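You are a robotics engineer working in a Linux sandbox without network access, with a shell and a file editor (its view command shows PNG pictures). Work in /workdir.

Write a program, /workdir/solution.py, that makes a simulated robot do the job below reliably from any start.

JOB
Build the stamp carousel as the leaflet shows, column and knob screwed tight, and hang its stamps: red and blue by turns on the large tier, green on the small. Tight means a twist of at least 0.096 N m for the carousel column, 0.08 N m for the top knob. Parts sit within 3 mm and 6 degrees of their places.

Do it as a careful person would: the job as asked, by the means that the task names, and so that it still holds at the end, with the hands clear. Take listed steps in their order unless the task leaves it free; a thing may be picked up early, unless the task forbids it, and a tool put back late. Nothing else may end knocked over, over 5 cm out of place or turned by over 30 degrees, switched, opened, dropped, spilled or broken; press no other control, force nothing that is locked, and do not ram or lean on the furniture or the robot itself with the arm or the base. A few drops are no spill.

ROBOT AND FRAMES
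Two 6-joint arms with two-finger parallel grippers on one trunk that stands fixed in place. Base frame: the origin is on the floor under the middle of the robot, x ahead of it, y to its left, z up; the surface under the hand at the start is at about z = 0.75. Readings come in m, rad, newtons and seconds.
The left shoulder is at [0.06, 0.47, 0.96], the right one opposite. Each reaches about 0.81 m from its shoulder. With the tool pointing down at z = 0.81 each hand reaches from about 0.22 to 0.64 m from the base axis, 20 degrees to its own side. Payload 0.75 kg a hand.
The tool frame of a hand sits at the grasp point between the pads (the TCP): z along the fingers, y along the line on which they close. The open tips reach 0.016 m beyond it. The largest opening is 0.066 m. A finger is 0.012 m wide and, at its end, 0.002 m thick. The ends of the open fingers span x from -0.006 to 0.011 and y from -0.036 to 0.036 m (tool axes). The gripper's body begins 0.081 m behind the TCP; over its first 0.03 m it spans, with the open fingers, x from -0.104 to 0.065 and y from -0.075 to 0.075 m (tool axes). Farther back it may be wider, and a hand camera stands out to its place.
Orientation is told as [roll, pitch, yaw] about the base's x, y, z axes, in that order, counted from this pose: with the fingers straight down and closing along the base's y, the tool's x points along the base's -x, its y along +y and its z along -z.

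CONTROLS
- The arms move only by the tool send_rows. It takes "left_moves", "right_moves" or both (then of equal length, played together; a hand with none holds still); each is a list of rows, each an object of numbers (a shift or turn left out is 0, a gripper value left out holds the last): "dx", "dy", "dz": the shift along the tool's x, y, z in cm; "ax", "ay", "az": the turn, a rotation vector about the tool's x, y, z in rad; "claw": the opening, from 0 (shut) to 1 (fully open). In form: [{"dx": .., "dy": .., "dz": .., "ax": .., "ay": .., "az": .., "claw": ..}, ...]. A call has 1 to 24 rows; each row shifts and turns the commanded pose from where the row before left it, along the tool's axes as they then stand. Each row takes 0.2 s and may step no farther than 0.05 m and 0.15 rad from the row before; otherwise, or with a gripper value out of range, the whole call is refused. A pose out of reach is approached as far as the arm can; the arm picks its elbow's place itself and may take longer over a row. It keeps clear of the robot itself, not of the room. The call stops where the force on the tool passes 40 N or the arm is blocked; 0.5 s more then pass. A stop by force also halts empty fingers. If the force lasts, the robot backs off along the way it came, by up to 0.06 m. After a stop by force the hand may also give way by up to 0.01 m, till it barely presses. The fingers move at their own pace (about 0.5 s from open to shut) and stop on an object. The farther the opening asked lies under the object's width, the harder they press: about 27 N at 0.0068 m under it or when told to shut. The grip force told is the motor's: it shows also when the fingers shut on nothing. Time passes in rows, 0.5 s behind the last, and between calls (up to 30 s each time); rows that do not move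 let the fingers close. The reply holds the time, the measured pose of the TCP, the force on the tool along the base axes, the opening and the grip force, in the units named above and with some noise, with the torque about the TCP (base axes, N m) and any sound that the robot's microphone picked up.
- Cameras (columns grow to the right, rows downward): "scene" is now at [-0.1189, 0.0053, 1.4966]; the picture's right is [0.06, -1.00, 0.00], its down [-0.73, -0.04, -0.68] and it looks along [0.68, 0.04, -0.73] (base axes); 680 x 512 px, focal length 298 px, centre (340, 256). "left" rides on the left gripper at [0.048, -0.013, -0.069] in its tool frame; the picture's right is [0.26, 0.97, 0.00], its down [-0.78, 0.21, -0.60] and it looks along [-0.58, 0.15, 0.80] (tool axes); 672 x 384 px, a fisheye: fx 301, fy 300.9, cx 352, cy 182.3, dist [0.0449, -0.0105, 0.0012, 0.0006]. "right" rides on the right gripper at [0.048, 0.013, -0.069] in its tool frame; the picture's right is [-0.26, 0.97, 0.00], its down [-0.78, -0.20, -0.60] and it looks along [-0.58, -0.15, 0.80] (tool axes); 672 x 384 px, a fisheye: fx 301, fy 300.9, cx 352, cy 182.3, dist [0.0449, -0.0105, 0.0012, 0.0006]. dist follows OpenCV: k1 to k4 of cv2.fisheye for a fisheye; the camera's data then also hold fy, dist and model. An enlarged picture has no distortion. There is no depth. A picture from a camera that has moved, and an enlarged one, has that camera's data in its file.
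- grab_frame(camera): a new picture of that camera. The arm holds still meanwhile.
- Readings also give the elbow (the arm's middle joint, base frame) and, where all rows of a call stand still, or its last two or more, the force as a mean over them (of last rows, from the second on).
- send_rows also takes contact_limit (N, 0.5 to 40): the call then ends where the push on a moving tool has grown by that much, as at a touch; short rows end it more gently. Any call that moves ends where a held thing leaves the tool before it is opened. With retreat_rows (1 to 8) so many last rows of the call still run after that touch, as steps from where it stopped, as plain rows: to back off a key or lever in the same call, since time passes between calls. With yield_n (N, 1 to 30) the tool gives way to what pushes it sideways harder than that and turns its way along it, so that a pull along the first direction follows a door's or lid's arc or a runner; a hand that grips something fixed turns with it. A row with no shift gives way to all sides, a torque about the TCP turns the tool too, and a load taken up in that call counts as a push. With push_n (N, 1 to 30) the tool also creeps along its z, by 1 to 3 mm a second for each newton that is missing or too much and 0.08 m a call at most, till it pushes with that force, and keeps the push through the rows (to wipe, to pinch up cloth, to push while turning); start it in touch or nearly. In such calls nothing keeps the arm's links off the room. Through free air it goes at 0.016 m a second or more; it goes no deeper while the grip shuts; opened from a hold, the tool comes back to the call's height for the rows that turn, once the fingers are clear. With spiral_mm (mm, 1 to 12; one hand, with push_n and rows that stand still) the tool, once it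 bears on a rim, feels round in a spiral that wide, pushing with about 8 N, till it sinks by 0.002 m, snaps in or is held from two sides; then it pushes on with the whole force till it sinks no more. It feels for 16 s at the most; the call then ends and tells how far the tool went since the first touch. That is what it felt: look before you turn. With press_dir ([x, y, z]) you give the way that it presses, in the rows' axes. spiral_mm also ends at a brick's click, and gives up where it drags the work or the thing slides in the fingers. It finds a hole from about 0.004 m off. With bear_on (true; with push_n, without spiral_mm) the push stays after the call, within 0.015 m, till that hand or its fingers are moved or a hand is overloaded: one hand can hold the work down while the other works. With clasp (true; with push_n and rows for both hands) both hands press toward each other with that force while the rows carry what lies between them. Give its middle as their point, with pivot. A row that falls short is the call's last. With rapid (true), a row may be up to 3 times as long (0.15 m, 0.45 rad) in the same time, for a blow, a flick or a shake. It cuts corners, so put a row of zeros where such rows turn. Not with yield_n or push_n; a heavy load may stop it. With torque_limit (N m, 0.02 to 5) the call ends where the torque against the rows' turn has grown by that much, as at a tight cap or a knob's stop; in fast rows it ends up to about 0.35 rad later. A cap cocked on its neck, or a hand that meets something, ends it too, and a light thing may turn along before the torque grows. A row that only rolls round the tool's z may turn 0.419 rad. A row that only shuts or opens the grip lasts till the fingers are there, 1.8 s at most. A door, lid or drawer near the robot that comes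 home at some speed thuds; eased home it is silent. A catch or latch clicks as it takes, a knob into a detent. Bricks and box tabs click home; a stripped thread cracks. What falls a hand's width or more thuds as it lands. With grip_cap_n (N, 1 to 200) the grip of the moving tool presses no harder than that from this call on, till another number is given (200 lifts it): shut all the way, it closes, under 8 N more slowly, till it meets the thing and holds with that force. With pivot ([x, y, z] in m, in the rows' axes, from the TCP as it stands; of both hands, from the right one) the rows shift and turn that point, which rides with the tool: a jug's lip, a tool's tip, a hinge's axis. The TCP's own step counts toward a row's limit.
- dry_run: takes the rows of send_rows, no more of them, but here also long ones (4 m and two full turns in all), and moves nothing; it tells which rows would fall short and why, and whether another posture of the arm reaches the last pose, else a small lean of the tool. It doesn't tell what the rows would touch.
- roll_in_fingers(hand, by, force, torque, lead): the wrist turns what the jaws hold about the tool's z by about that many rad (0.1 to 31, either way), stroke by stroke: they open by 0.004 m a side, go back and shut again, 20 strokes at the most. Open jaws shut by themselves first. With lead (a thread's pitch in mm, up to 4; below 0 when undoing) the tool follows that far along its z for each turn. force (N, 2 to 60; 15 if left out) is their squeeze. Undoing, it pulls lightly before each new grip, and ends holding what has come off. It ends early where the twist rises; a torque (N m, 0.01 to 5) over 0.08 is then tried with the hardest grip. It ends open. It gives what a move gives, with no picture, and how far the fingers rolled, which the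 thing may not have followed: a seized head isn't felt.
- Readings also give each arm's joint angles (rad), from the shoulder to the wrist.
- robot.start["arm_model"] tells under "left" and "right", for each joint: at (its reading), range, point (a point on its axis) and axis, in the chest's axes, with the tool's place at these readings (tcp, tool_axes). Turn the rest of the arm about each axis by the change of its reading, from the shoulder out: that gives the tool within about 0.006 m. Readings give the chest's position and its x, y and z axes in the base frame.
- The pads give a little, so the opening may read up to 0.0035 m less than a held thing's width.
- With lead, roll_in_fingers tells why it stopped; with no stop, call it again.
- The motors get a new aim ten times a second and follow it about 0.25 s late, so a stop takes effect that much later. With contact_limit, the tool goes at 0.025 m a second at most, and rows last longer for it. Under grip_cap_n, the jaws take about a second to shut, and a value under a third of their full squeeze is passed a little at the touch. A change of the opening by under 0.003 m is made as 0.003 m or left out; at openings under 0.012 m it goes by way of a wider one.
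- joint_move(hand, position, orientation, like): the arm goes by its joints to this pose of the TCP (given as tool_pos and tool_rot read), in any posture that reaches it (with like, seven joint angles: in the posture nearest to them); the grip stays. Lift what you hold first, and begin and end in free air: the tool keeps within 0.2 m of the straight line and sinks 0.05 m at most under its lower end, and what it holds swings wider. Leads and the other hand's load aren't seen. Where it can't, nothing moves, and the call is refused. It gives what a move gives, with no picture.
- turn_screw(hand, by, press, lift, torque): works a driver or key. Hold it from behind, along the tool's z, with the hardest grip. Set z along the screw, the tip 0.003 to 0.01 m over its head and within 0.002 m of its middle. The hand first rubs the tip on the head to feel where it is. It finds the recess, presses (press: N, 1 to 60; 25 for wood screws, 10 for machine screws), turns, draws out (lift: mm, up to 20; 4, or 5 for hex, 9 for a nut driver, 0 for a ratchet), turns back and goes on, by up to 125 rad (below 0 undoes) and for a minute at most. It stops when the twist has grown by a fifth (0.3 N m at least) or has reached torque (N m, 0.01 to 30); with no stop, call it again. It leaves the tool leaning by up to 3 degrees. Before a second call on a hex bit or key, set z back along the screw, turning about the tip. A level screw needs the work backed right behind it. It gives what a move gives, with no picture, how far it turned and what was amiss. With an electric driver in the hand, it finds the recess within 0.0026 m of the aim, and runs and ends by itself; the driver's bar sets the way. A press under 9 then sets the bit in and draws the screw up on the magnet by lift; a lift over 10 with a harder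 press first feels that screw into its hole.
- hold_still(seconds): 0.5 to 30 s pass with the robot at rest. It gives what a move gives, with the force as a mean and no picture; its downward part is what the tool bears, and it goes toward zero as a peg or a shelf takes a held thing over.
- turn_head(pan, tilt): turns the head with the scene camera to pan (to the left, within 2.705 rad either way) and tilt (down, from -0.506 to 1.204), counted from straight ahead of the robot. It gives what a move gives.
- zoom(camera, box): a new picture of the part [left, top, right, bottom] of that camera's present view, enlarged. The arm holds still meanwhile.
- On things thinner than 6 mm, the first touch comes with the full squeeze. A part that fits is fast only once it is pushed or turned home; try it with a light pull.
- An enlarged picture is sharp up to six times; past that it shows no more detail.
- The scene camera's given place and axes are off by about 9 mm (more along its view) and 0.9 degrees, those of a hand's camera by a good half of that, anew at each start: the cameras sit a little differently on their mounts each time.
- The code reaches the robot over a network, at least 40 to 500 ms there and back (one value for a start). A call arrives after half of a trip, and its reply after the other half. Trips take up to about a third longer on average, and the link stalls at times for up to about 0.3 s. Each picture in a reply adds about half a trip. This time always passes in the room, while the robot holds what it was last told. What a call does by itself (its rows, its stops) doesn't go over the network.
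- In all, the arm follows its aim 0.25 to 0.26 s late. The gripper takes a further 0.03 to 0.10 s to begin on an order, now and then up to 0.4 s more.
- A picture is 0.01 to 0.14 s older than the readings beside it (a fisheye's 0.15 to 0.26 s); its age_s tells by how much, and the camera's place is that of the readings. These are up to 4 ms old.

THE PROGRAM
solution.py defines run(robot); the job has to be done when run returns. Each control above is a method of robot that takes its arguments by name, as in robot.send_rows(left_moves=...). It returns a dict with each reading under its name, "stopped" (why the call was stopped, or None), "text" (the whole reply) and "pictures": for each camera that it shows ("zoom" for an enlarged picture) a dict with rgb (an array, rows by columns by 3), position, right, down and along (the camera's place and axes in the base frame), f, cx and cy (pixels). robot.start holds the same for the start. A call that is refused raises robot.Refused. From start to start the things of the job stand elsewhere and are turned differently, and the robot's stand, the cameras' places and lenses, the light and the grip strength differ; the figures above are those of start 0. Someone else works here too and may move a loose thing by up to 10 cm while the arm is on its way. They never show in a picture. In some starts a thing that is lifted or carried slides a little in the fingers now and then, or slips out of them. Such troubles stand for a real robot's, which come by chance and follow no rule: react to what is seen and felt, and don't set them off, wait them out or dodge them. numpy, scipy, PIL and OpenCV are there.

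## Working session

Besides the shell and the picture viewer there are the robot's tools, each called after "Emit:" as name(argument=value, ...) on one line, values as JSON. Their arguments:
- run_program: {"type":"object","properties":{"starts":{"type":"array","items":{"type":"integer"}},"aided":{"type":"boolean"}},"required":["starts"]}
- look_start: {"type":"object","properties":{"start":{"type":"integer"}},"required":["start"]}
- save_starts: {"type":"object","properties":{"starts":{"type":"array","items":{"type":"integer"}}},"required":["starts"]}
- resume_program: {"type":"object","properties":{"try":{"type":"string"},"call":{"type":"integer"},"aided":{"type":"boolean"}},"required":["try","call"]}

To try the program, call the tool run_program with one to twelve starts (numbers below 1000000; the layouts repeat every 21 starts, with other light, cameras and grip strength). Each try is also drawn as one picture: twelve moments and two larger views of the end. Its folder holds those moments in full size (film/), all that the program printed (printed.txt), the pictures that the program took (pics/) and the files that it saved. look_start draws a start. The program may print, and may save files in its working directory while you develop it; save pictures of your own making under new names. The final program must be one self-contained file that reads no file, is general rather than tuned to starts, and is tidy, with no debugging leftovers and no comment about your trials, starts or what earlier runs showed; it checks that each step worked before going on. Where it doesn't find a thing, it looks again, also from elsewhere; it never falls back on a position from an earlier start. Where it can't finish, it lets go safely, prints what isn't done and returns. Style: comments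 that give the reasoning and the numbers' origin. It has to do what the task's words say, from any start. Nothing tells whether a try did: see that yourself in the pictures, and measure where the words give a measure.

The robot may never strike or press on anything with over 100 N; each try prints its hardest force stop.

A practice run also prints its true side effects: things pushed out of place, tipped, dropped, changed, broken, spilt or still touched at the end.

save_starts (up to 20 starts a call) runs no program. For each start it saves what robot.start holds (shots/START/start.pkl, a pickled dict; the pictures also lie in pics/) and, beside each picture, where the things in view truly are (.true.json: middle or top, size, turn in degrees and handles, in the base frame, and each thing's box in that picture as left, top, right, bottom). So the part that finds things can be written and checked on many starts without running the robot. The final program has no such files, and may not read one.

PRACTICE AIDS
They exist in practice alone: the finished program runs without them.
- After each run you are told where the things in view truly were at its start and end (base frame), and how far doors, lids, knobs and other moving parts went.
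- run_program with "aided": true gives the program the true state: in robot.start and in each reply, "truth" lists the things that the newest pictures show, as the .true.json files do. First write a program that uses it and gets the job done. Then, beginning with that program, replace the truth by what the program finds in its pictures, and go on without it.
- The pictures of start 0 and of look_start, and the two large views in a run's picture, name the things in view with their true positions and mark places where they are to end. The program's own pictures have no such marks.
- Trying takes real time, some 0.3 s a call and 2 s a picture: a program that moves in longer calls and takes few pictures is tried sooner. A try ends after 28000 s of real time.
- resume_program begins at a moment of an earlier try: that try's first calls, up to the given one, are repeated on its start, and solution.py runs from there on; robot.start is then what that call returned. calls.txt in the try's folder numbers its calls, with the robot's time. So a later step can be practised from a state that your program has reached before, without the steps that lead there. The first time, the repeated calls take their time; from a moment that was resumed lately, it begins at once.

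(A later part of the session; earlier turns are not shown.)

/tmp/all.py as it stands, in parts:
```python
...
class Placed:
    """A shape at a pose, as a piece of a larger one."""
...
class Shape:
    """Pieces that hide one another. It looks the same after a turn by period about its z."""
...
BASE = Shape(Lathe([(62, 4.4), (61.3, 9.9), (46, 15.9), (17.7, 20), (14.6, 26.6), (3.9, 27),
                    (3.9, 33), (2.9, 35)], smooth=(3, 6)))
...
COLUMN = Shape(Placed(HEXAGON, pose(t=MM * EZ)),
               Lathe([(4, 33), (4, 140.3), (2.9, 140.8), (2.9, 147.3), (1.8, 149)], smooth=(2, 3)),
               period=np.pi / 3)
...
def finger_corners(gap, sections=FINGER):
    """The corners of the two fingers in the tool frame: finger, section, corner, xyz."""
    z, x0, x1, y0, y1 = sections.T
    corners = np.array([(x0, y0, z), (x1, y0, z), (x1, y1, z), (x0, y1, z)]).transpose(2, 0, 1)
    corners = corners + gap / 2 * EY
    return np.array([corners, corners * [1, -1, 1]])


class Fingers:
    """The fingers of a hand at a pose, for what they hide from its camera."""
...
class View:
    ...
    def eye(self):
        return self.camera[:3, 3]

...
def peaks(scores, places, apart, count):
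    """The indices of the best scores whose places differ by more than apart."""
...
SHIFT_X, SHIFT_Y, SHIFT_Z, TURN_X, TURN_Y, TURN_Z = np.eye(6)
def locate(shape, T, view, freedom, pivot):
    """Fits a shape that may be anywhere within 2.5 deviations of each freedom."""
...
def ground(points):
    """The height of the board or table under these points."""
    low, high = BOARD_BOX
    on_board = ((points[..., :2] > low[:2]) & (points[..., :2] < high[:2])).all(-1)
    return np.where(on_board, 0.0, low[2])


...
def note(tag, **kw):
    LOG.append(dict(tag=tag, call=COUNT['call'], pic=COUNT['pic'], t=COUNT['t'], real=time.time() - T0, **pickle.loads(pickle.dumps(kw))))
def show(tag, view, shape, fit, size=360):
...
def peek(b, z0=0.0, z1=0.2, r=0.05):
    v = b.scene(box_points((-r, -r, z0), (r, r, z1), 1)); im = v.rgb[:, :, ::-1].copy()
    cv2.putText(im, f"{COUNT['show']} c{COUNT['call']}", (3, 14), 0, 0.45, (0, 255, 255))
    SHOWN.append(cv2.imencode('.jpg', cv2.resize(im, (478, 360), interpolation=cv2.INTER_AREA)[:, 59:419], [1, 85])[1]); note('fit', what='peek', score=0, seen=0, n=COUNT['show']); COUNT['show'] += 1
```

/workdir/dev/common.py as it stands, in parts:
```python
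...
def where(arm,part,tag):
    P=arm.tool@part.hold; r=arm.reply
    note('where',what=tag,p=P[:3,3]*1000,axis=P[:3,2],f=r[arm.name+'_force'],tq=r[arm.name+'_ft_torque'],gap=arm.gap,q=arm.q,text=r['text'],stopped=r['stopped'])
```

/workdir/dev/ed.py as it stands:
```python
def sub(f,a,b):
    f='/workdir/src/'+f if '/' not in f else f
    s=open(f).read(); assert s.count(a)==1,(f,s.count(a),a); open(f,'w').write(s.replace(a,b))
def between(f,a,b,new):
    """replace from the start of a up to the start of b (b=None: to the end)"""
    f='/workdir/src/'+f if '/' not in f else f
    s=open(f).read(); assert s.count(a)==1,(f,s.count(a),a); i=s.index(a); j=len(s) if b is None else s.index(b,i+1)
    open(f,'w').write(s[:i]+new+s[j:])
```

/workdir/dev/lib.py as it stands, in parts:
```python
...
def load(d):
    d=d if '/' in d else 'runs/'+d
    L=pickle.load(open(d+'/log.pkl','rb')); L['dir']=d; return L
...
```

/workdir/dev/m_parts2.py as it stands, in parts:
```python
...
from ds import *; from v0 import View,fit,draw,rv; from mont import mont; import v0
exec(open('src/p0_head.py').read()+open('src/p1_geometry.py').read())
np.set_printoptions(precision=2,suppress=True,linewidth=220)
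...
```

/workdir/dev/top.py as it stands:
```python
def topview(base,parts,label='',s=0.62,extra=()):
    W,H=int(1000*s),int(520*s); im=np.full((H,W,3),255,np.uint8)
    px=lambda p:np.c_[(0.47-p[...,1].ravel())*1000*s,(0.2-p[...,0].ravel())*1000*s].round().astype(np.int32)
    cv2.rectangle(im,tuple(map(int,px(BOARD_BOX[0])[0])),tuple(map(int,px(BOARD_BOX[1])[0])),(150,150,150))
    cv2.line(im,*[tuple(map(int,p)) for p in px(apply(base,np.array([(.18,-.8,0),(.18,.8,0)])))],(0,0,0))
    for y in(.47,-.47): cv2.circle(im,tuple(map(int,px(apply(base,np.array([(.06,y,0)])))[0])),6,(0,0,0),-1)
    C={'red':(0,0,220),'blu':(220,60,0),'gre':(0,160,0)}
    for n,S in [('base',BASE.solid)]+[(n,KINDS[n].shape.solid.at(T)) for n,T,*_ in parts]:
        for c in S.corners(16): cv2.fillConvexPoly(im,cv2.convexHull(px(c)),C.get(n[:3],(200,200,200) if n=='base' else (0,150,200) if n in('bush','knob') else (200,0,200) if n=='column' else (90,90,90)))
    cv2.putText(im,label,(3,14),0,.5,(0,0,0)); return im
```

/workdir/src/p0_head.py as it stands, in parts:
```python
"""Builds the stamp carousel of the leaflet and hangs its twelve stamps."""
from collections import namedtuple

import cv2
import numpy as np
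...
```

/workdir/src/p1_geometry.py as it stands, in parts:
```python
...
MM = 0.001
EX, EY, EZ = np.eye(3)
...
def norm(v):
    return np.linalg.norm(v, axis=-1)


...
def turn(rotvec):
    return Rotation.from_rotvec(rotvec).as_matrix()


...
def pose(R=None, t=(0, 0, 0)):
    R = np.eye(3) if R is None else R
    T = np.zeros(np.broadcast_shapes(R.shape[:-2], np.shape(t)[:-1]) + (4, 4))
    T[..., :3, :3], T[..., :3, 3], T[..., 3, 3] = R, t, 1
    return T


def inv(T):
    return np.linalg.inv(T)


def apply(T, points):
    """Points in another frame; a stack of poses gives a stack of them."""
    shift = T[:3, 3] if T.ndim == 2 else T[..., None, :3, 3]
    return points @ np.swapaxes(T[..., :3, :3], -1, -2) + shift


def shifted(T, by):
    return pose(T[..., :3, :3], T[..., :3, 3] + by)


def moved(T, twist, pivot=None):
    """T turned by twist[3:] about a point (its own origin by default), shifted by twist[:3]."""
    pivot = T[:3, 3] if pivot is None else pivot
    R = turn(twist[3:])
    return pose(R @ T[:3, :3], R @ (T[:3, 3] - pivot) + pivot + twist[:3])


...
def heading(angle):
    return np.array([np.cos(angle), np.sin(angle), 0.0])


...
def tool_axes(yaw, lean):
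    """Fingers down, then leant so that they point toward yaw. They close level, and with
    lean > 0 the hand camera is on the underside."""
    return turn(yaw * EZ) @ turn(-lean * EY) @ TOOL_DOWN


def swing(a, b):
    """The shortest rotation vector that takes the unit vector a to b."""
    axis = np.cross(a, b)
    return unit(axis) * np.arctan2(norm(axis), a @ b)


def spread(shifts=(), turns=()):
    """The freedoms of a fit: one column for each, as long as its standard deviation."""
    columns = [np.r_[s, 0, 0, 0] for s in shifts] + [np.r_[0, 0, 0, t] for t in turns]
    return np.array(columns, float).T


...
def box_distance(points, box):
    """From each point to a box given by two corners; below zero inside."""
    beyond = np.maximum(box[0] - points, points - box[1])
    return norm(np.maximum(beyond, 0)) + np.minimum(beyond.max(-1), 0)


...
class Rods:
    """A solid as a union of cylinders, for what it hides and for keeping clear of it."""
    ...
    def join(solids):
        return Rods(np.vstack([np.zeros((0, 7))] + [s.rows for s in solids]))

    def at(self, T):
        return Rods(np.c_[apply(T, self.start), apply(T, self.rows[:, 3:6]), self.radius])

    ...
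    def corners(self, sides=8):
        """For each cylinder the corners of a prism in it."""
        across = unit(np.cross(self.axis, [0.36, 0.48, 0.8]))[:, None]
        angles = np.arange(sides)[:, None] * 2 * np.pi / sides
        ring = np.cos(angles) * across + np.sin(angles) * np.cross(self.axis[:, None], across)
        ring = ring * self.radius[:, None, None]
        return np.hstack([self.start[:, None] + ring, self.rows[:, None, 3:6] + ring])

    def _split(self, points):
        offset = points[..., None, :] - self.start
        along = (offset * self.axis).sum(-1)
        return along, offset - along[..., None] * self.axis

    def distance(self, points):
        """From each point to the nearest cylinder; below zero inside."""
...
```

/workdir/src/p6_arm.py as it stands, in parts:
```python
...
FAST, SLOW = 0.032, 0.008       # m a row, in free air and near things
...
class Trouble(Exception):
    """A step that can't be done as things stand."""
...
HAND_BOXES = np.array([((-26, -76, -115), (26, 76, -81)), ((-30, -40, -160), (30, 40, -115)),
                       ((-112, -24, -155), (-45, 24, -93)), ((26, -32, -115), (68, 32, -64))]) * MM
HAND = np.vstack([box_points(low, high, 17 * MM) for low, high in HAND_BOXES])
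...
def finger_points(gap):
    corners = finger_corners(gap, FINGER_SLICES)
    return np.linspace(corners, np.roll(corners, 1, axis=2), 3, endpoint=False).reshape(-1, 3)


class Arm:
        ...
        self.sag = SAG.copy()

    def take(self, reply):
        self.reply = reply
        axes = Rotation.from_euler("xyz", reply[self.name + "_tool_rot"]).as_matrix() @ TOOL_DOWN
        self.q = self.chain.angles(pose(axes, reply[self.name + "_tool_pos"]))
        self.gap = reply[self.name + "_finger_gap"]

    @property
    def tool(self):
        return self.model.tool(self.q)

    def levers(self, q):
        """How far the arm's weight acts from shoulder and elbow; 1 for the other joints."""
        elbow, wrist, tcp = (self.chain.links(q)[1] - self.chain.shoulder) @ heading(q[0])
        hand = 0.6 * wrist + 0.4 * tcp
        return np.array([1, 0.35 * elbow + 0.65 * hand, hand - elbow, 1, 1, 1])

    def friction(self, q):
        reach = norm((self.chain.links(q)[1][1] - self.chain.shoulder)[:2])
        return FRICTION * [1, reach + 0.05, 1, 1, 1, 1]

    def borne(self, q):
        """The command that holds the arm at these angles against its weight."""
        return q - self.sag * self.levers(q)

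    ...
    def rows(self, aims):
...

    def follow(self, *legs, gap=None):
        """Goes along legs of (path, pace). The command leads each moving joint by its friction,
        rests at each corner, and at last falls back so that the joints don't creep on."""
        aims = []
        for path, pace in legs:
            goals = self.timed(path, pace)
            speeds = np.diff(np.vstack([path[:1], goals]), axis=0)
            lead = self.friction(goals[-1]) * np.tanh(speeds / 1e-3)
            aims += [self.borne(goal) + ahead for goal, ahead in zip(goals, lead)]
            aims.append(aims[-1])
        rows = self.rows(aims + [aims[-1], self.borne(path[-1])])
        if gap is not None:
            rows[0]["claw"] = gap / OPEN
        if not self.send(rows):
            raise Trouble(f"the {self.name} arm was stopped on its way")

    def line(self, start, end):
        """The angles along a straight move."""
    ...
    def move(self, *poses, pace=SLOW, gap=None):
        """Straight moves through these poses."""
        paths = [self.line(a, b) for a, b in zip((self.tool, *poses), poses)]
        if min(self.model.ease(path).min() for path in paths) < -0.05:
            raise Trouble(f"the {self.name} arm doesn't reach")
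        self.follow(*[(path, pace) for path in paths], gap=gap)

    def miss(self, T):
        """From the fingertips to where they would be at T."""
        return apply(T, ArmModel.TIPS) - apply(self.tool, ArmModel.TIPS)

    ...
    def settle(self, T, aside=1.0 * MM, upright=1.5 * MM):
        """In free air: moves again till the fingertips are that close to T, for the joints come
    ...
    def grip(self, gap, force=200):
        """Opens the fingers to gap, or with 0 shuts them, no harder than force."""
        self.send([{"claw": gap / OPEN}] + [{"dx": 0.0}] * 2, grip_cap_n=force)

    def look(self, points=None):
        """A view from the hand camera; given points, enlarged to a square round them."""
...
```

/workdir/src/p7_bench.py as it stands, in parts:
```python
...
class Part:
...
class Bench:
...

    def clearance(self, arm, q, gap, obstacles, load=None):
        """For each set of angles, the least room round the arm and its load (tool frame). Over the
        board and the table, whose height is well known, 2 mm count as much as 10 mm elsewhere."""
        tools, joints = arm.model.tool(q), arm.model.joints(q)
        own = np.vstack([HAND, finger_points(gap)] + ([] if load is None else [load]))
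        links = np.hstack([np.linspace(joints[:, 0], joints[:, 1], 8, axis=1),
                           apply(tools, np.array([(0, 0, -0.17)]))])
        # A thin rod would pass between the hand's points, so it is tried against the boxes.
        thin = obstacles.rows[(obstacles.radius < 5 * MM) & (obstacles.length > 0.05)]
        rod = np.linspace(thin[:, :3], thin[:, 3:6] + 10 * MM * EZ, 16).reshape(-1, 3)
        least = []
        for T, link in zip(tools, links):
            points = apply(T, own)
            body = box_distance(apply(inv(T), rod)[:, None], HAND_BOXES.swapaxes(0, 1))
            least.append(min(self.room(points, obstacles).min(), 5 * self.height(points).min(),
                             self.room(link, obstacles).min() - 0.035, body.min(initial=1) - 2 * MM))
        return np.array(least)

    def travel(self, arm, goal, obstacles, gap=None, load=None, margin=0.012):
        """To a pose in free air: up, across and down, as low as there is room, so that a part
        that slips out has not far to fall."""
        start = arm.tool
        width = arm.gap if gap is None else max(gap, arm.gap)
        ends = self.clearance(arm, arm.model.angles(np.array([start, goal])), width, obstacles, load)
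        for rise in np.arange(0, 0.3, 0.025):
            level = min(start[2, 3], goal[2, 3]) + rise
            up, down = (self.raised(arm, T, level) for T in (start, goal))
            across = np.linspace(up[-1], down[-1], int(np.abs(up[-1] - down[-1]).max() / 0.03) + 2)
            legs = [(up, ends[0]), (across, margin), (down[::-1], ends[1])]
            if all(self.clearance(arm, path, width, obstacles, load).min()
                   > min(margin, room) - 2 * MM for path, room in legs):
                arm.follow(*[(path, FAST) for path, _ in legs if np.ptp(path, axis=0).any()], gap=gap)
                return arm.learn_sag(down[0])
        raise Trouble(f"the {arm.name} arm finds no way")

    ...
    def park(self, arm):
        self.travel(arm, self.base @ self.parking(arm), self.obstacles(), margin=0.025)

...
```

View /tmp/a.png

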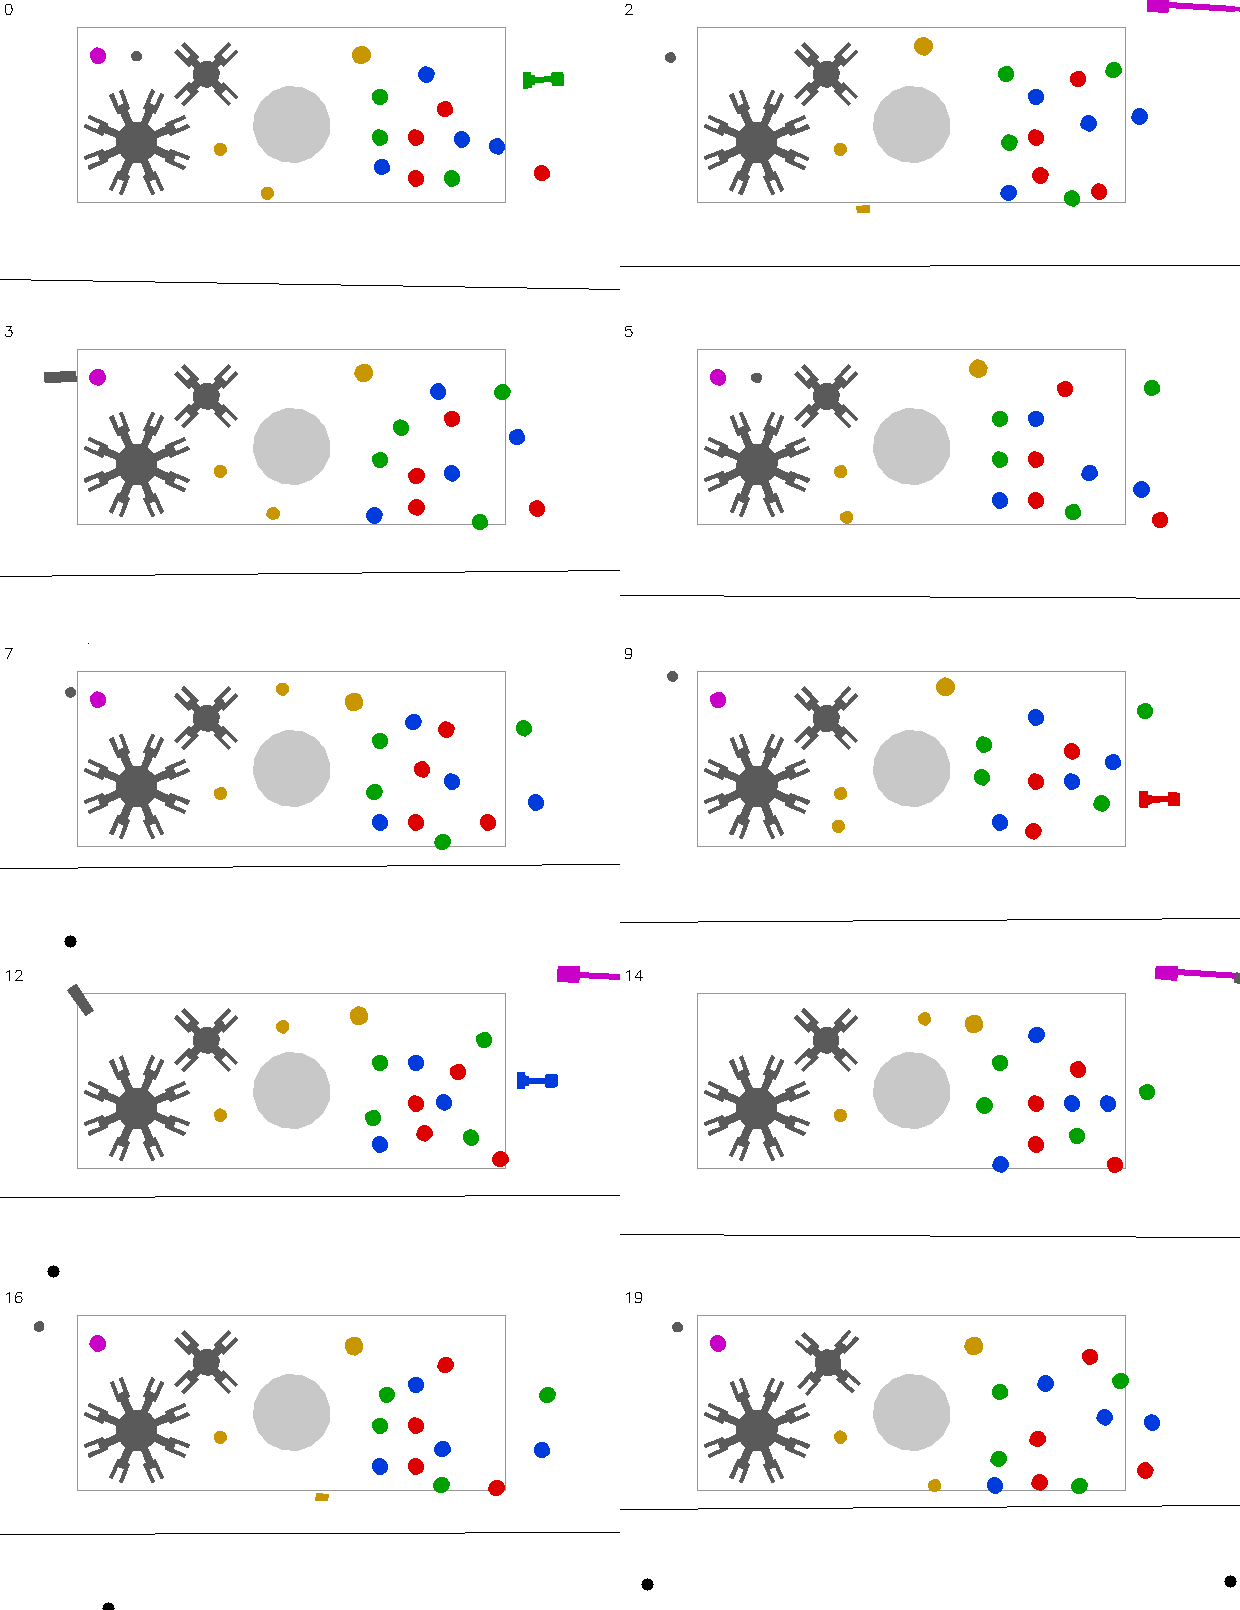

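```bash
cd /workdir
cat > /tmp/e.py <<'E'
exec(open('/workdir/dev/ed.py').read())
sub('p0_head.py','from collections import namedtuple\n','from collections import namedtuple\nfrom functools import lru_cache\n')
# the load as a solid
between('p7_bench.py','    def clearance(self','    def travel(self','''    def clearance(self, arm, q, gap, obstacles, load=Rods([])):
        """For each set of angles, the least room round the arm and its load (tool frame). Over the
        board and the table, whose height is well known, 2 mm count as much as 10 mm elsewhere."""
        tools, joints = arm.model.tool(q), arm.model.joints(q)
        own = np.vstack([HAND, finger_points(gap), *load.corners(6), *load.spines(4)])
        links = np.hstack([np.linspace(joints[:, 0], joints[:, 1], 8, axis=1),
                           apply(tools, np.array([(0, 0, -0.17)]))])
        # A thin rod would pass between these points, so its own are tried against the solids.
        thin = Rods(obstacles.rows[(obstacles.radius < 5 * MM) & (obstacles.length > 0.05)])
        rod = np.vstack([*thin.spines(12), thin.rows[:, 3:6] + 10 * MM * thin.axis])
        least = []
        for T, link in zip(tools, links):
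            points, local = apply(T, own), apply(inv(T), rod)
            body = np.r_[box_distance(local[:, None], HAND_BOXES.swapaxes(0, 1)).ravel(),
                         load.distance(local), 1]
            least.append(min(self.room(points, obstacles).min(), 5 * self.height(points).min(),
                             self.room(link, obstacles).min() - 0.035, body.min() - 2 * MM))
        return np.array(least)

''')
sub('p7_bench.py','gap=None, load=None, margin=0.012','gap=None, load=Rods([]), margin=0.012')
sub('p1_geometry.py','''    def _split(self, points):''','''    def spines(self, count):
        """For each cylinder so many points along its axis."""
        return np.linspace(self.start, self.rows[:, 3:6], count, axis=1)

    def _split(self, points):''')
E
python3 /tmp/e.py
cat > src/p8_handling.py <<'E'


# --------------------------------------------------------------------------------------
# Handling. A part is held across its axis; the tool's lean against that axis is chosen so that
# it suits both where the part is and where it is going.
# --------------------------------------------------------------------------------------
PAD = np.array([1.5, 0, 11]) * MM       # between the pads, 5 mm behind the fingertips
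SPIN = np.pi / 12
SPINS = pose(turn(np.arange(24)[:, None] * EZ * SPIN))
LEANS = np.radians([0, 10, 20, 30, 36, 42, 50, 60, 72, -10, -20, -35, -50, -60, 90, -90])
WIDE, LOOSE_GRIP = 14 * MM, 10 * MM     # what the fingers open by, to take a part and to leave it
Plan = namedtuple("Plan", "cost part arm hold")
NO_PLAN = Plan(np.inf, None, None, None)


def hold_with(lean, grip):
    """The pose in the tool frame of a part that is gripped with this lean at this height."""
    return pose(tool_axes(0, lean).T, PAD) @ pose(t=-grip * EZ)


def lifted(T, *heights):
    return shifted(T, np.array(heights)[:, None] * EZ)


def nearest_spin(T, goal):
    """The pose with goal's origin and axis that takes the least turning from T."""
    return pose(turn(swing(T[:3, 2], goal[:3, 2])) @ T[:3, :3], goal[:3, 3])


def cheapest(plans):
    return min([NO_PLAN, *plans], key=lambda plan: plan.cost)


class Hands(Bench):
    def __init__(self, robot):
        super().__init__(robot)
        self.busy = None                        # the arm that is out; the other one is parked

    def use(self, arm):
        if self.busy not in (None, arm):
            self.park(self.busy)
        self.busy = arm

    # ---- planning

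    @staticmethod
    def strain(arm, runs):
        """For runs of tool poses, a cost that grows toward the ends of the arm's reach and with
        the turning of its wrist; infinite where the fingers don't close level."""
        q = arm.model.angles(runs)
        ease = arm.model.ease(q).min(-1)
        cost = 0.1 / (np.abs(ease) + 0.03) + 0.1 * (q[:, 0, 3] ** 2 + 0.5 * q[:, 0, 5] ** 2)
        smooth = np.abs(np.diff(q, axis=1)).max((1, 2), initial=0) < 1
        return np.where((ease > 0.03) & smooth & (np.abs(runs[:, 0, 2, 1]) < 0.1), cost, np.inf)

    def best_run(self, arm, runs, gap, obstacles):
        """The cost and the index of the best of some runs of tool poses."""
        strains = self.strain(arm, runs)
        best = np.inf, 0
        for k in np.argsort(strains):
            if strains[k] + 0.25 >= best[0]:
                break
            room = self.clearance(arm, arm.model.angles(runs[k]), gap, obstacles).min()
            if room > 2 * MM:
                best = min(best, (strains[k] + 4 * MM / min(room, 0.015), k))
        return best

    def approach(self, arm, part, hold, *but):
        """The cost of gripping a resting part in this hold, and the tool's poses from the grip
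        up to where the fingertips are over the part."""
        kind, poses = part.kind, part.pose @ SPINS
        if kind.twin_ends and not part.upright:
            poses = np.vstack([poses, poses @ pose(turn(np.pi * EX), 2 * kind.middle)])
        tools = poses @ inv(hold)
        tips = apply(tools, finger_corners(kind.width)[:, 0].reshape(-1, 3))[..., 2].min(1)
        rise = np.clip(ground(part.middle) + 2 * MM - tips, 0, 4 * MM)
        over = part.solid.corners()[..., 2].max() + 0.014 - tips
        runs = shifted(tools[:, None], np.linspace(rise, over, 3, axis=1)[..., None] * EZ)
        cost, k = self.best_run(arm, runs, kind.width + WIDE, self.obstacles(part, *but))
        return cost, runs[k]

    def plan(self, part, suits):
        """The best arm and hold for a part, given what each arm and lean costs at the goal."""
        kind, best = part.kind, NO_PLAN
        for lean in sorted(LEANS, key=lambda lean: abs(lean - kind.lean)):
            hold = hold_with(lean, kind.grip)
            for arm in self.arms:
                cost = 2 * (lean - kind.lean) ** 2
                cost += suits(arm, lean) if cost < best.cost else np.inf
                cost += self.approach(arm, part, hold)[0] if cost < best.cost else np.inf
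                best = cheapest([best, Plan(cost, part, arm, hold)])
        return best

    def free_spots(self, part):
        """Places on the board with room for a part, well apart, the roomiest first."""
        spots = np.array([(x, y, 0) for x in range(-95, 111, 20) for y in range(-310, 311, 20)]) * MM
        obstacles = self.obstacles(part)
        room = np.min([self.room(spots + z * EZ, obstacles) for z in (0.005, 0.04, 0.07)], axis=0)
        room = np.minimum(room - part.kind.shape.radius - 0.012, 0.04)
        return spots[peaks(room * (1 - norm(spots - part.middle)), spots, 0.05, 12)]

    def detour(self, part, suits):
        """A plan to set a part down somewhere from where it can go on, and that pose. If it
        lies so that it can't be stood up, it is first laid round."""
        kind = part.kind
        places = [pose(t=spot) for spot in self.free_spots(part)]
        if not part.upright:
            places += [T @ SPINS[k] @ kind.rests[1] for T in places[:3] for k in range(0, 24, 3)]
        for T in places:
            there = Part(kind, T, part.score)

            def placing(arm, lean, there=there):
                return self.approach(arm, there, hold_with(lean, kind.grip), part)[0]

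            if not there.upright or self.plan(there, suits).cost < np.inf:
                plan = self.plan(part, placing)
                if plan.cost < np.inf and (there.upright or self.plan(there, suits).cost < np.inf):
                    return plan, there
        raise Trouble(f"neither hand gets at the {kind.name}")

    def prepare(self, kind, cost_at_goal):
        """A plan for taking the handiest part of a kind to its goal."""
        suits = lru_cache(None)(lambda arm, lean: cost_at_goal(arm, hold_with(lean, kind.grip)))
        for _ in range(3):
            parts = [part for part in self.loose if part.kind is kind]
            if not parts:
                break
            plan = cheapest(self.plan(part, suits) for part in parts)
            note("plan", name=kind.name, cost=plan.cost, arm=plan.arm and plan.arm.name, hold=plan.hold)  # dev
            if plan.cost < np.inf:
                return plan
            plan, there = self.detour(parts[0], suits)
            self.pick(plan)
            self.set_down(plan.arm, plan.part, there)
        raise Trouble(f"there is no {kind.name} to be had")

    # ---- looking from close by

    def screened(self, view, *but):
        """The view, with the known parts but these as things that hide others."""
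        parts = [part for part in self.loose + self.fitted if part not in but]
        view.screens[1:] = [Rods.join([part.kind.shape.core.at(part.pose) for part in parts])]
        return view

    @staticmethod
    def close_up(arm, points=None):
        view = arm.look(points)
        view.screens = [Fingers(arm.tool, arm.gap)]
        return view

    def find_resting(self, part, view):
        """Refits a part that is about where it was."""
        shape = part.kind.shape
        turns = [0.1 * EZ] if shape.period or not part.upright else []
        fit = locate(shape, part.pose, self.screened(view, part),
                     spread([4 * MM * EX, 4 * MM * EY, 0.3 * MM * EZ], turns), part.middle)
        show("resting " + part.kind.name, view, shape, fit)  # dev
        note("resting", name=part.kind.name, was=part.pose, now=fit.pose, score=fit.score, seen=fit.seen)  # dev
        if fit.score < 0.55 or fit.seen < 0.3:
            raise Trouble(f"the {part.kind.name} isn't where it was")
        part.pose = fit.pose

    def find_held(self, arm, part, view):
        """Measures how a part sits in the fingers. They centre it, but it may slide down between
        them and swing about the line that joins them."""
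        kind, tool = part.kind, arm.tool
        T, pad, y = tool @ part.hold, apply(tool, PAD), tool[:3, 1]
        across = np.cross(y, T[:3, 2])
        spin = [0.08 * T[:3, 2]] if kind.shape.period else []
        freedom = spread([1.5 * MM * across, 0.5 * MM * y, 3 * MM * T[:3, 2]],
                         [0.02 * across, 0.06 * y] + spin)
        slides = np.arange(0, max(kind.shape.height - apply(inv(T), pad)[2], 0) + 4 * MM, 12 * MM)
        fits = [locate(kind.shape, shifted(T, -slide * T[:3, 2]), self.screened(view, part),
                       freedom, pad) for slide in slides]
        # Little but its ends tells how far a long part has slid, so a slide has to fit better.
        fit = fits[np.argmax([fit.score + 0.03 * (fit is fits[0]) for fit in fits])]
        show("held " + kind.name, view, kind.shape, fit)  # dev
        note("held", name=kind.name, was=part.hold, now=inv(tool) @ fit.pose, score=fit.score, seen=fit.seen)  # dev
        if fit.score < 0.5 or arm.gap < kind.width / 2:
            raise Trouble(f"the {kind.name} isn't to be seen in the fingers")
        part.hold, part.pose = inv(tool) @ fit.pose, fit.pose

    # ---- picking and carrying

    def pick(self, plan):
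        arm, part, kind = plan.arm, plan.part, plan.part.kind
        self.use(arm)
        run = self.approach(arm, part, plan.hold)[1]
        self.travel(arm, run[-1], self.obstacles(), gap=kind.width + WIDE)
        before = part.pose
        self.find_resting(part, self.close_up(arm))
        if part.upright:
            run = shifted(run, part.pose[:3, 3] - before[:3, 3])
        else:
            run = part.pose @ inv(before) @ run
            if (run[0] @ plan.hold)[:3, 2] @ part.pose[:3, 2] < 0:
                part.pose = part.pose @ pose(turn(np.pi * EX), 2 * kind.middle)
        arm.move(run[-1], run[0])
        arm.settle(run[0])
        arm.grip(0)
        part.hold = inv(arm.tool) @ part.pose
        part.hold[1, 3] -= apply(part.hold, kind.grip * EZ)[1]
        note("gripped", name=kind.name, gap=arm.gap, miss=arm.miss(run[0]), hold=part.hold)  # dev
        if not -5 * MM < arm.gap - kind.width < 2 * MM:
            raise Trouble(f"the fingers missed the {kind.name}")
        arm.move(shifted(arm.tool, 0.02 * EZ))
        self.find_held(arm, part, self.close_up(arm))

    def carry(self, arm, part, tool):
        self.travel(arm, tool, self.obstacles(part), load=part.kind.shape.solid.at(part.hold))
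        part.pose = arm.tool @ part.hold

    @staticmethod
    def let_go(arm, part):
        arm.grip(part.kind.width + LOOSE_GRIP)
        part.pose, part.hold = arm.tool @ part.hold, None

    def set_down(self, arm, part, there):
        """Puts a held part where another, imagined one is, but for a turn about its axis."""
        hold = hold_with(np.arctan2(-part.hold[0, 2], -part.hold[2, 2]), part.kind.grip)
        cost, run = self.approach(arm, there, hold, part)
        if cost == np.inf:
            raise Trouble(f"the {part.kind.name} can't be put down")
        spin = run[0] @ hold @ inv(nearest_spin(hold, part.hold)) @ part.hold
        goal = pose(spin[:3, :3], there.middle - spin[:3, :3] @ part.kind.middle)
        self.carry(arm, part, shifted(goal, 0.025 * EZ) @ inv(part.hold))
        self.find_held(arm, part, self.close_up(arm))
        goal = nearest_spin(part.pose, goal)
        arm.move(goal @ inv(part.hold))
        self.let_go(arm, part)
        arm.move(shifted(arm.tool, (run[-1] - run[0])[2, 3] * EZ))
        part.pose = goal
E
cat > src/p9_job.py <<'E'


# --------------------------------------------------------------------------------------
# The carousel's stack. Heights are over the board, from the parts' own sizes.
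# --------------------------------------------------------------------------------------
BOSS, STUD_TIP = 27 * MM, 35 * MM
SHOULDER, ROD_TIP = BOSS + 140.6 * MM, BOSS + COLUMN.height
# The leaflet's steps 2 to 8: each part and the height of its foot.
STACK = [("column", BOSS), ("bush", 60 * MM), ("large tier", 70 * MM), ("sleeve", 89 * MM),
         ("small tier", 139 * MM), ("bush", 156 * MM), ("knob", SHOULDER)]
HOVER = 22 * MM         # a part comes in this high over a tip, in case it has slid on the way
ENTRY = 3 * MM          # a part goes this far over a threaded tip before the thread catches
PITCH = 1.25 * MM       # of an M8 thread, as the rod is 8 mm thick


class Builder(Hands):
    def __init__(self, robot):
        super().__init__(robot)
        self.stand = np.eye(4)                  # the pose of the carousel's base

    def on_axis(self, *heights):
        return lifted(self.stand, *heights)

    def fit_in(self, part, T):
        self.loose.remove(part)
        self.fitted.append(part)
        part.pose = T

    def move_stand(self, T):
        for part in self.fitted:
            part.pose = T @ inv(self.stand) @ part.pose
        self.stand = T

    def sight_stand(self, view):
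        """Refits where the base stands, by the round parts on it. Measured in the same picture
        as a held part, the camera's own error drops out."""
        axial = [part for part in self.fitted if part.kind.shape.radius < 0.02
                 and norm((part.pose - self.stand)[:2, 3]) < 5 * MM]
        stack = Shape(BASE, *[Placed(part.kind.shape, inv(self.stand) @ part.pose) for part in axial])
        fit = locate(stack, self.stand, self.screened(view, *axial),
                     spread([2 * MM * EX, 2 * MM * EY, 0.4 * MM * EZ]), self.stand[:3, 3])
        show("stack", view, stack, fit)  # dev
        note("stack", now=fit.pose, score=fit.score, seen=fit.seen)  # dev
        if fit.score > 0.5:
            self.move_stand(fit.pose)

    # ---- putting a part over the stud or the rod

    def descents(self, hold, tip, seat):
        """Runs of tool poses, one for each way of facing the stand, from hovering to the seat."""
        return self.on_axis(*np.linspace(tip + HOVER, seat, 4)) @ SPINS[:, None] @ inv(hold)

    def line_up(self, arm, part, tip, start):
        """Brings a held part 4 mm over a tip, from the tool pose start, and tells its pose."""
        self.carry(arm, part, start)
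        for height in (10 * MM, 4 * MM):
            view = self.close_up(arm)
            self.find_held(arm, part, view)
            self.sight_stand(view)
            goal = nearest_spin(part.pose, self.on_axis(tip + height)[0])
            arm.move(goal @ inv(part.hold))
        arm.settle(goal @ inv(part.hold), aside=0.7 * MM)
        return goal

    @staticmethod
    def sink(arm, tool, depth):
        """Lowers the tool from a pose by 4 mm at a time. Where it stays behind, the part has
        caught on a rim: it then bears on it with a few newtons, and circles till it drops."""
        for drop in np.linspace(0, depth, int(depth / (4 * MM)) + 2)[1:]:
            T = shifted(tool, -drop * EZ)
            arm.move(T)
            for radius in np.array([1, 1.5, 2, 2.5, 3, 0]) * MM:
                note("sink", drop=drop, miss=arm.miss(T), radius=radius)  # dev
                if arm.miss(T)[2] > -3 * MM:
                    break
                if not radius:
                    raise Trouble("the part doesn't go on")
                ring = [shifted(T, radius * heading(a)) for a in np.linspace(0, 2 * np.pi, 13)]
                arm.follow((arm.model.angles(np.array([T, *ring, T])), SLOW / 8))

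    def thread(self, kind, seat):
        """Puts a bush, a tier or the sleeve over the rod and lowers it to its seat."""
        def descent(arm, hold):
            # It is let go 2 mm early, for the fingertips stand out below a bush.
            runs = self.descents(hold, ROD_TIP, seat + 2 * MM)
            others = self.obstacles(*self.fitted[1:][-1:], *[p for p in self.loose if p.kind is kind])
            cost, k = self.best_run(arm, runs, kind.width + LOOSE_GRIP, others)
            return cost, runs[k]

        plan = self.prepare(kind, lambda arm, hold: descent(arm, hold)[0])
        arm, part = plan.arm, plan.part
        self.pick(plan)
        over = self.line_up(arm, part, ROD_TIP, descent(arm, plan.hold)[1][0])
        top = over @ inv(part.hold)
        self.sink(arm, top, over[2, 3] - SHOULDER + 8 * MM)
        arm.move(shifted(top, (seat + 2 * MM - over[2, 3]) * EZ))
        where(arm, part, "lowered")  # dev
        self.let_go(arm, part)
        self.fit_in(part, nearest_spin(part.pose, self.on_axis(seat)[0]))
        arm.move(shifted(arm.tool, 0.02 * EZ))
        self.check_seated(part, self.close_up(arm))
        arm.move(top, pace=2 * SLOW)

    def check_seated(self, part, view):
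        self.sight_stand(view)
        shape = part.kind.shape
        fit = locate(shape, part.pose, self.screened(view, part),
                     spread([0.5 * MM * EX, 0.5 * MM * EY, 2 * MM * EZ], [0.1 * EZ] * (shape.period > 0)),
                     part.middle)
        show("seated " + part.kind.name, view, shape, fit)  # dev
        note("resting", name=part.kind.name, was=part.pose, now=fit.pose, score=fit.score, seen=fit.seen)  # dev
        part.pose = nearest_spin(fit.pose, part.pose)

    # ---- screwing

    def stroke(self, arm, hold, tip, seat, gap, obstacles):
        """The longest clockwise turn about the stand, up to half a turn, that an arm can make
        with this hold: its cost, the tool's poses where it begins, and its angle."""
        runs = self.descents(hold, tip, seat)
        strains = self.strain(arm, runs)
        q = arm.model.angles(runs[:, -1])
        for k in np.flatnonzero(strains < np.inf):
            if self.clearance(arm, q[k, None], gap, obstacles)[0] < 2 * MM:
                strains[k] = np.inf
        best = np.inf, None, 0
        for first in np.flatnonzero(strains < np.inf):
            for steps in range(1, 13):
                k = first - steps
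                if strains[k] == np.inf or np.abs(q[k] - q[k + 1]).max() > 0.7:
                    break
                cost = 3 / (steps * SPIN) + strains[np.arange(k, first + 1)].max()
                best = min(best, (cost, runs[first], steps * SPIN), key=lambda found: found[0])
        return best

    def sweep(self, arm, start, first, last, pace=FAST):
        """Turns the tool clockwise about the stand between two angles from the pose start, and
        tells the torque that it then reads against that turn."""
        angles = np.linspace(first, last, int(abs(last - first) / 0.05) + 2)
        poses = np.array([moved(start, -angle * TURN_Z, self.stand[:3, 3]) for angle in angles])
        pushing = arm.follow((arm.model.angles(poses), pace), keep_pushing=True)
        return pushing[arm.name + "_ft_torque"][2]

    def screw(self, kind, tip, seat):
        """Sets the column or the knob on its thread and turns it down."""
        def stroke(arm, hold):
            others = self.obstacles(*[p for p in self.loose if p.kind is kind])
            return self.stroke(arm, hold, tip, seat, kind.width + LOOSE_GRIP, others)

        plan = self.prepare(kind, lambda arm, hold: stroke(arm, hold)[0])
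        arm, part = plan.arm, plan.part
        self.pick(plan)
        _, run, angle = stroke(arm, plan.hold)
        over = self.line_up(arm, part, tip, run[0])
        start = shifted(over, (tip - ENTRY - over[2, 3]) * EZ) @ inv(part.hold)
        arm.move(shifted(start, -2 * MM * EZ))
        where(arm, part, "on tip")  # dev
        self.sweep(arm, shifted(start, -2 * MM * EZ), 0, angle)
        where(arm, part, "first stroke")  # dev
        down = arm.tool
        arm.move(shifted(down, 4 * MM * EZ))
        where(arm, part, "pulled")  # dev
        arm.move(down)
        self.let_go(arm, part)
        self.fit_in(part, nearest_spin(part.pose, self.on_axis(tip - ENTRY)[0]))
        turned = angle
        while turned < (tip - ENTRY - seat) / PITCH * 2 * np.pi + (3 if kind.name == "column" else 15):
            height = max(seat, tip - ENTRY - PITCH * turned / (2 * np.pi))
            start = nearest_spin(run[-1] @ plan.hold, self.on_axis(height)[0]) @ inv(plan.hold)
            self.sweep(arm, start, angle, 0)
            arm.settle(start)
            peek(self, seat - 0.02, seat + 0.04, 0.03)  # dev
            arm.grip(0)
            torque = self.sweep(arm, start, 0, angle)
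            note("say", text=f"stroke {turned:.1f} torque {torque} gap {arm.gap * 1e3:.1f} miss {(arm.miss(moved(start, -angle * TURN_Z, self.stand[:3, 3])) * 1e3).round(1)}")  # dev
            arm.grip(kind.width + LOOSE_GRIP)
            turned += angle
        part.pose = nearest_spin(part.pose, self.on_axis(seat)[0])
        arm.move(shifted(arm.tool, (kind.shape.height - kind.grip + 0.02) * EZ))
E
cat > /tmp/e.py <<'E'
exec(open('/workdir/dev/ed.py').read())
sub('p7_bench.py','''    @property
    def solid(self):''','''    @property
    def upright(self):
        return self.pose[2, 2] > 0.9

    @property
    def solid(self):''')
sub('p6_arm.py','def follow(self, *legs, gap=None):','def follow(self, *legs, gap=None, keep_pushing=False):')
sub('p6_arm.py','rows = self.rows(aims + [aims[-1], self.borne(path[-1])])','rows = self.rows(aims + [aims[-1]] + [self.borne(path[-1])] * (not keep_pushing))')
sub('p6_arm.py','''            raise Trouble(f"the {self.name} arm was stopped on its way")
''','''            raise Trouble(f"the {self.name} arm was stopped on its way")
        return self.reply
''')
E
python3 /tmp/e.py; python3 - <<'E'
exec(open('/workdir/dev/lib.py').read())
h=hold_with(.5,.05); print(h, np.arctan2(-h[0,2],-h[2,2]))
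E
```

```text
[[-0.88  0.   -0.48  0.03]
 [ 0.    1.    0.    0.  ]
 [ 0.48  0.   -0.88  0.05]
 [ 0.    0.    0.    1.  ]] 0.5
```

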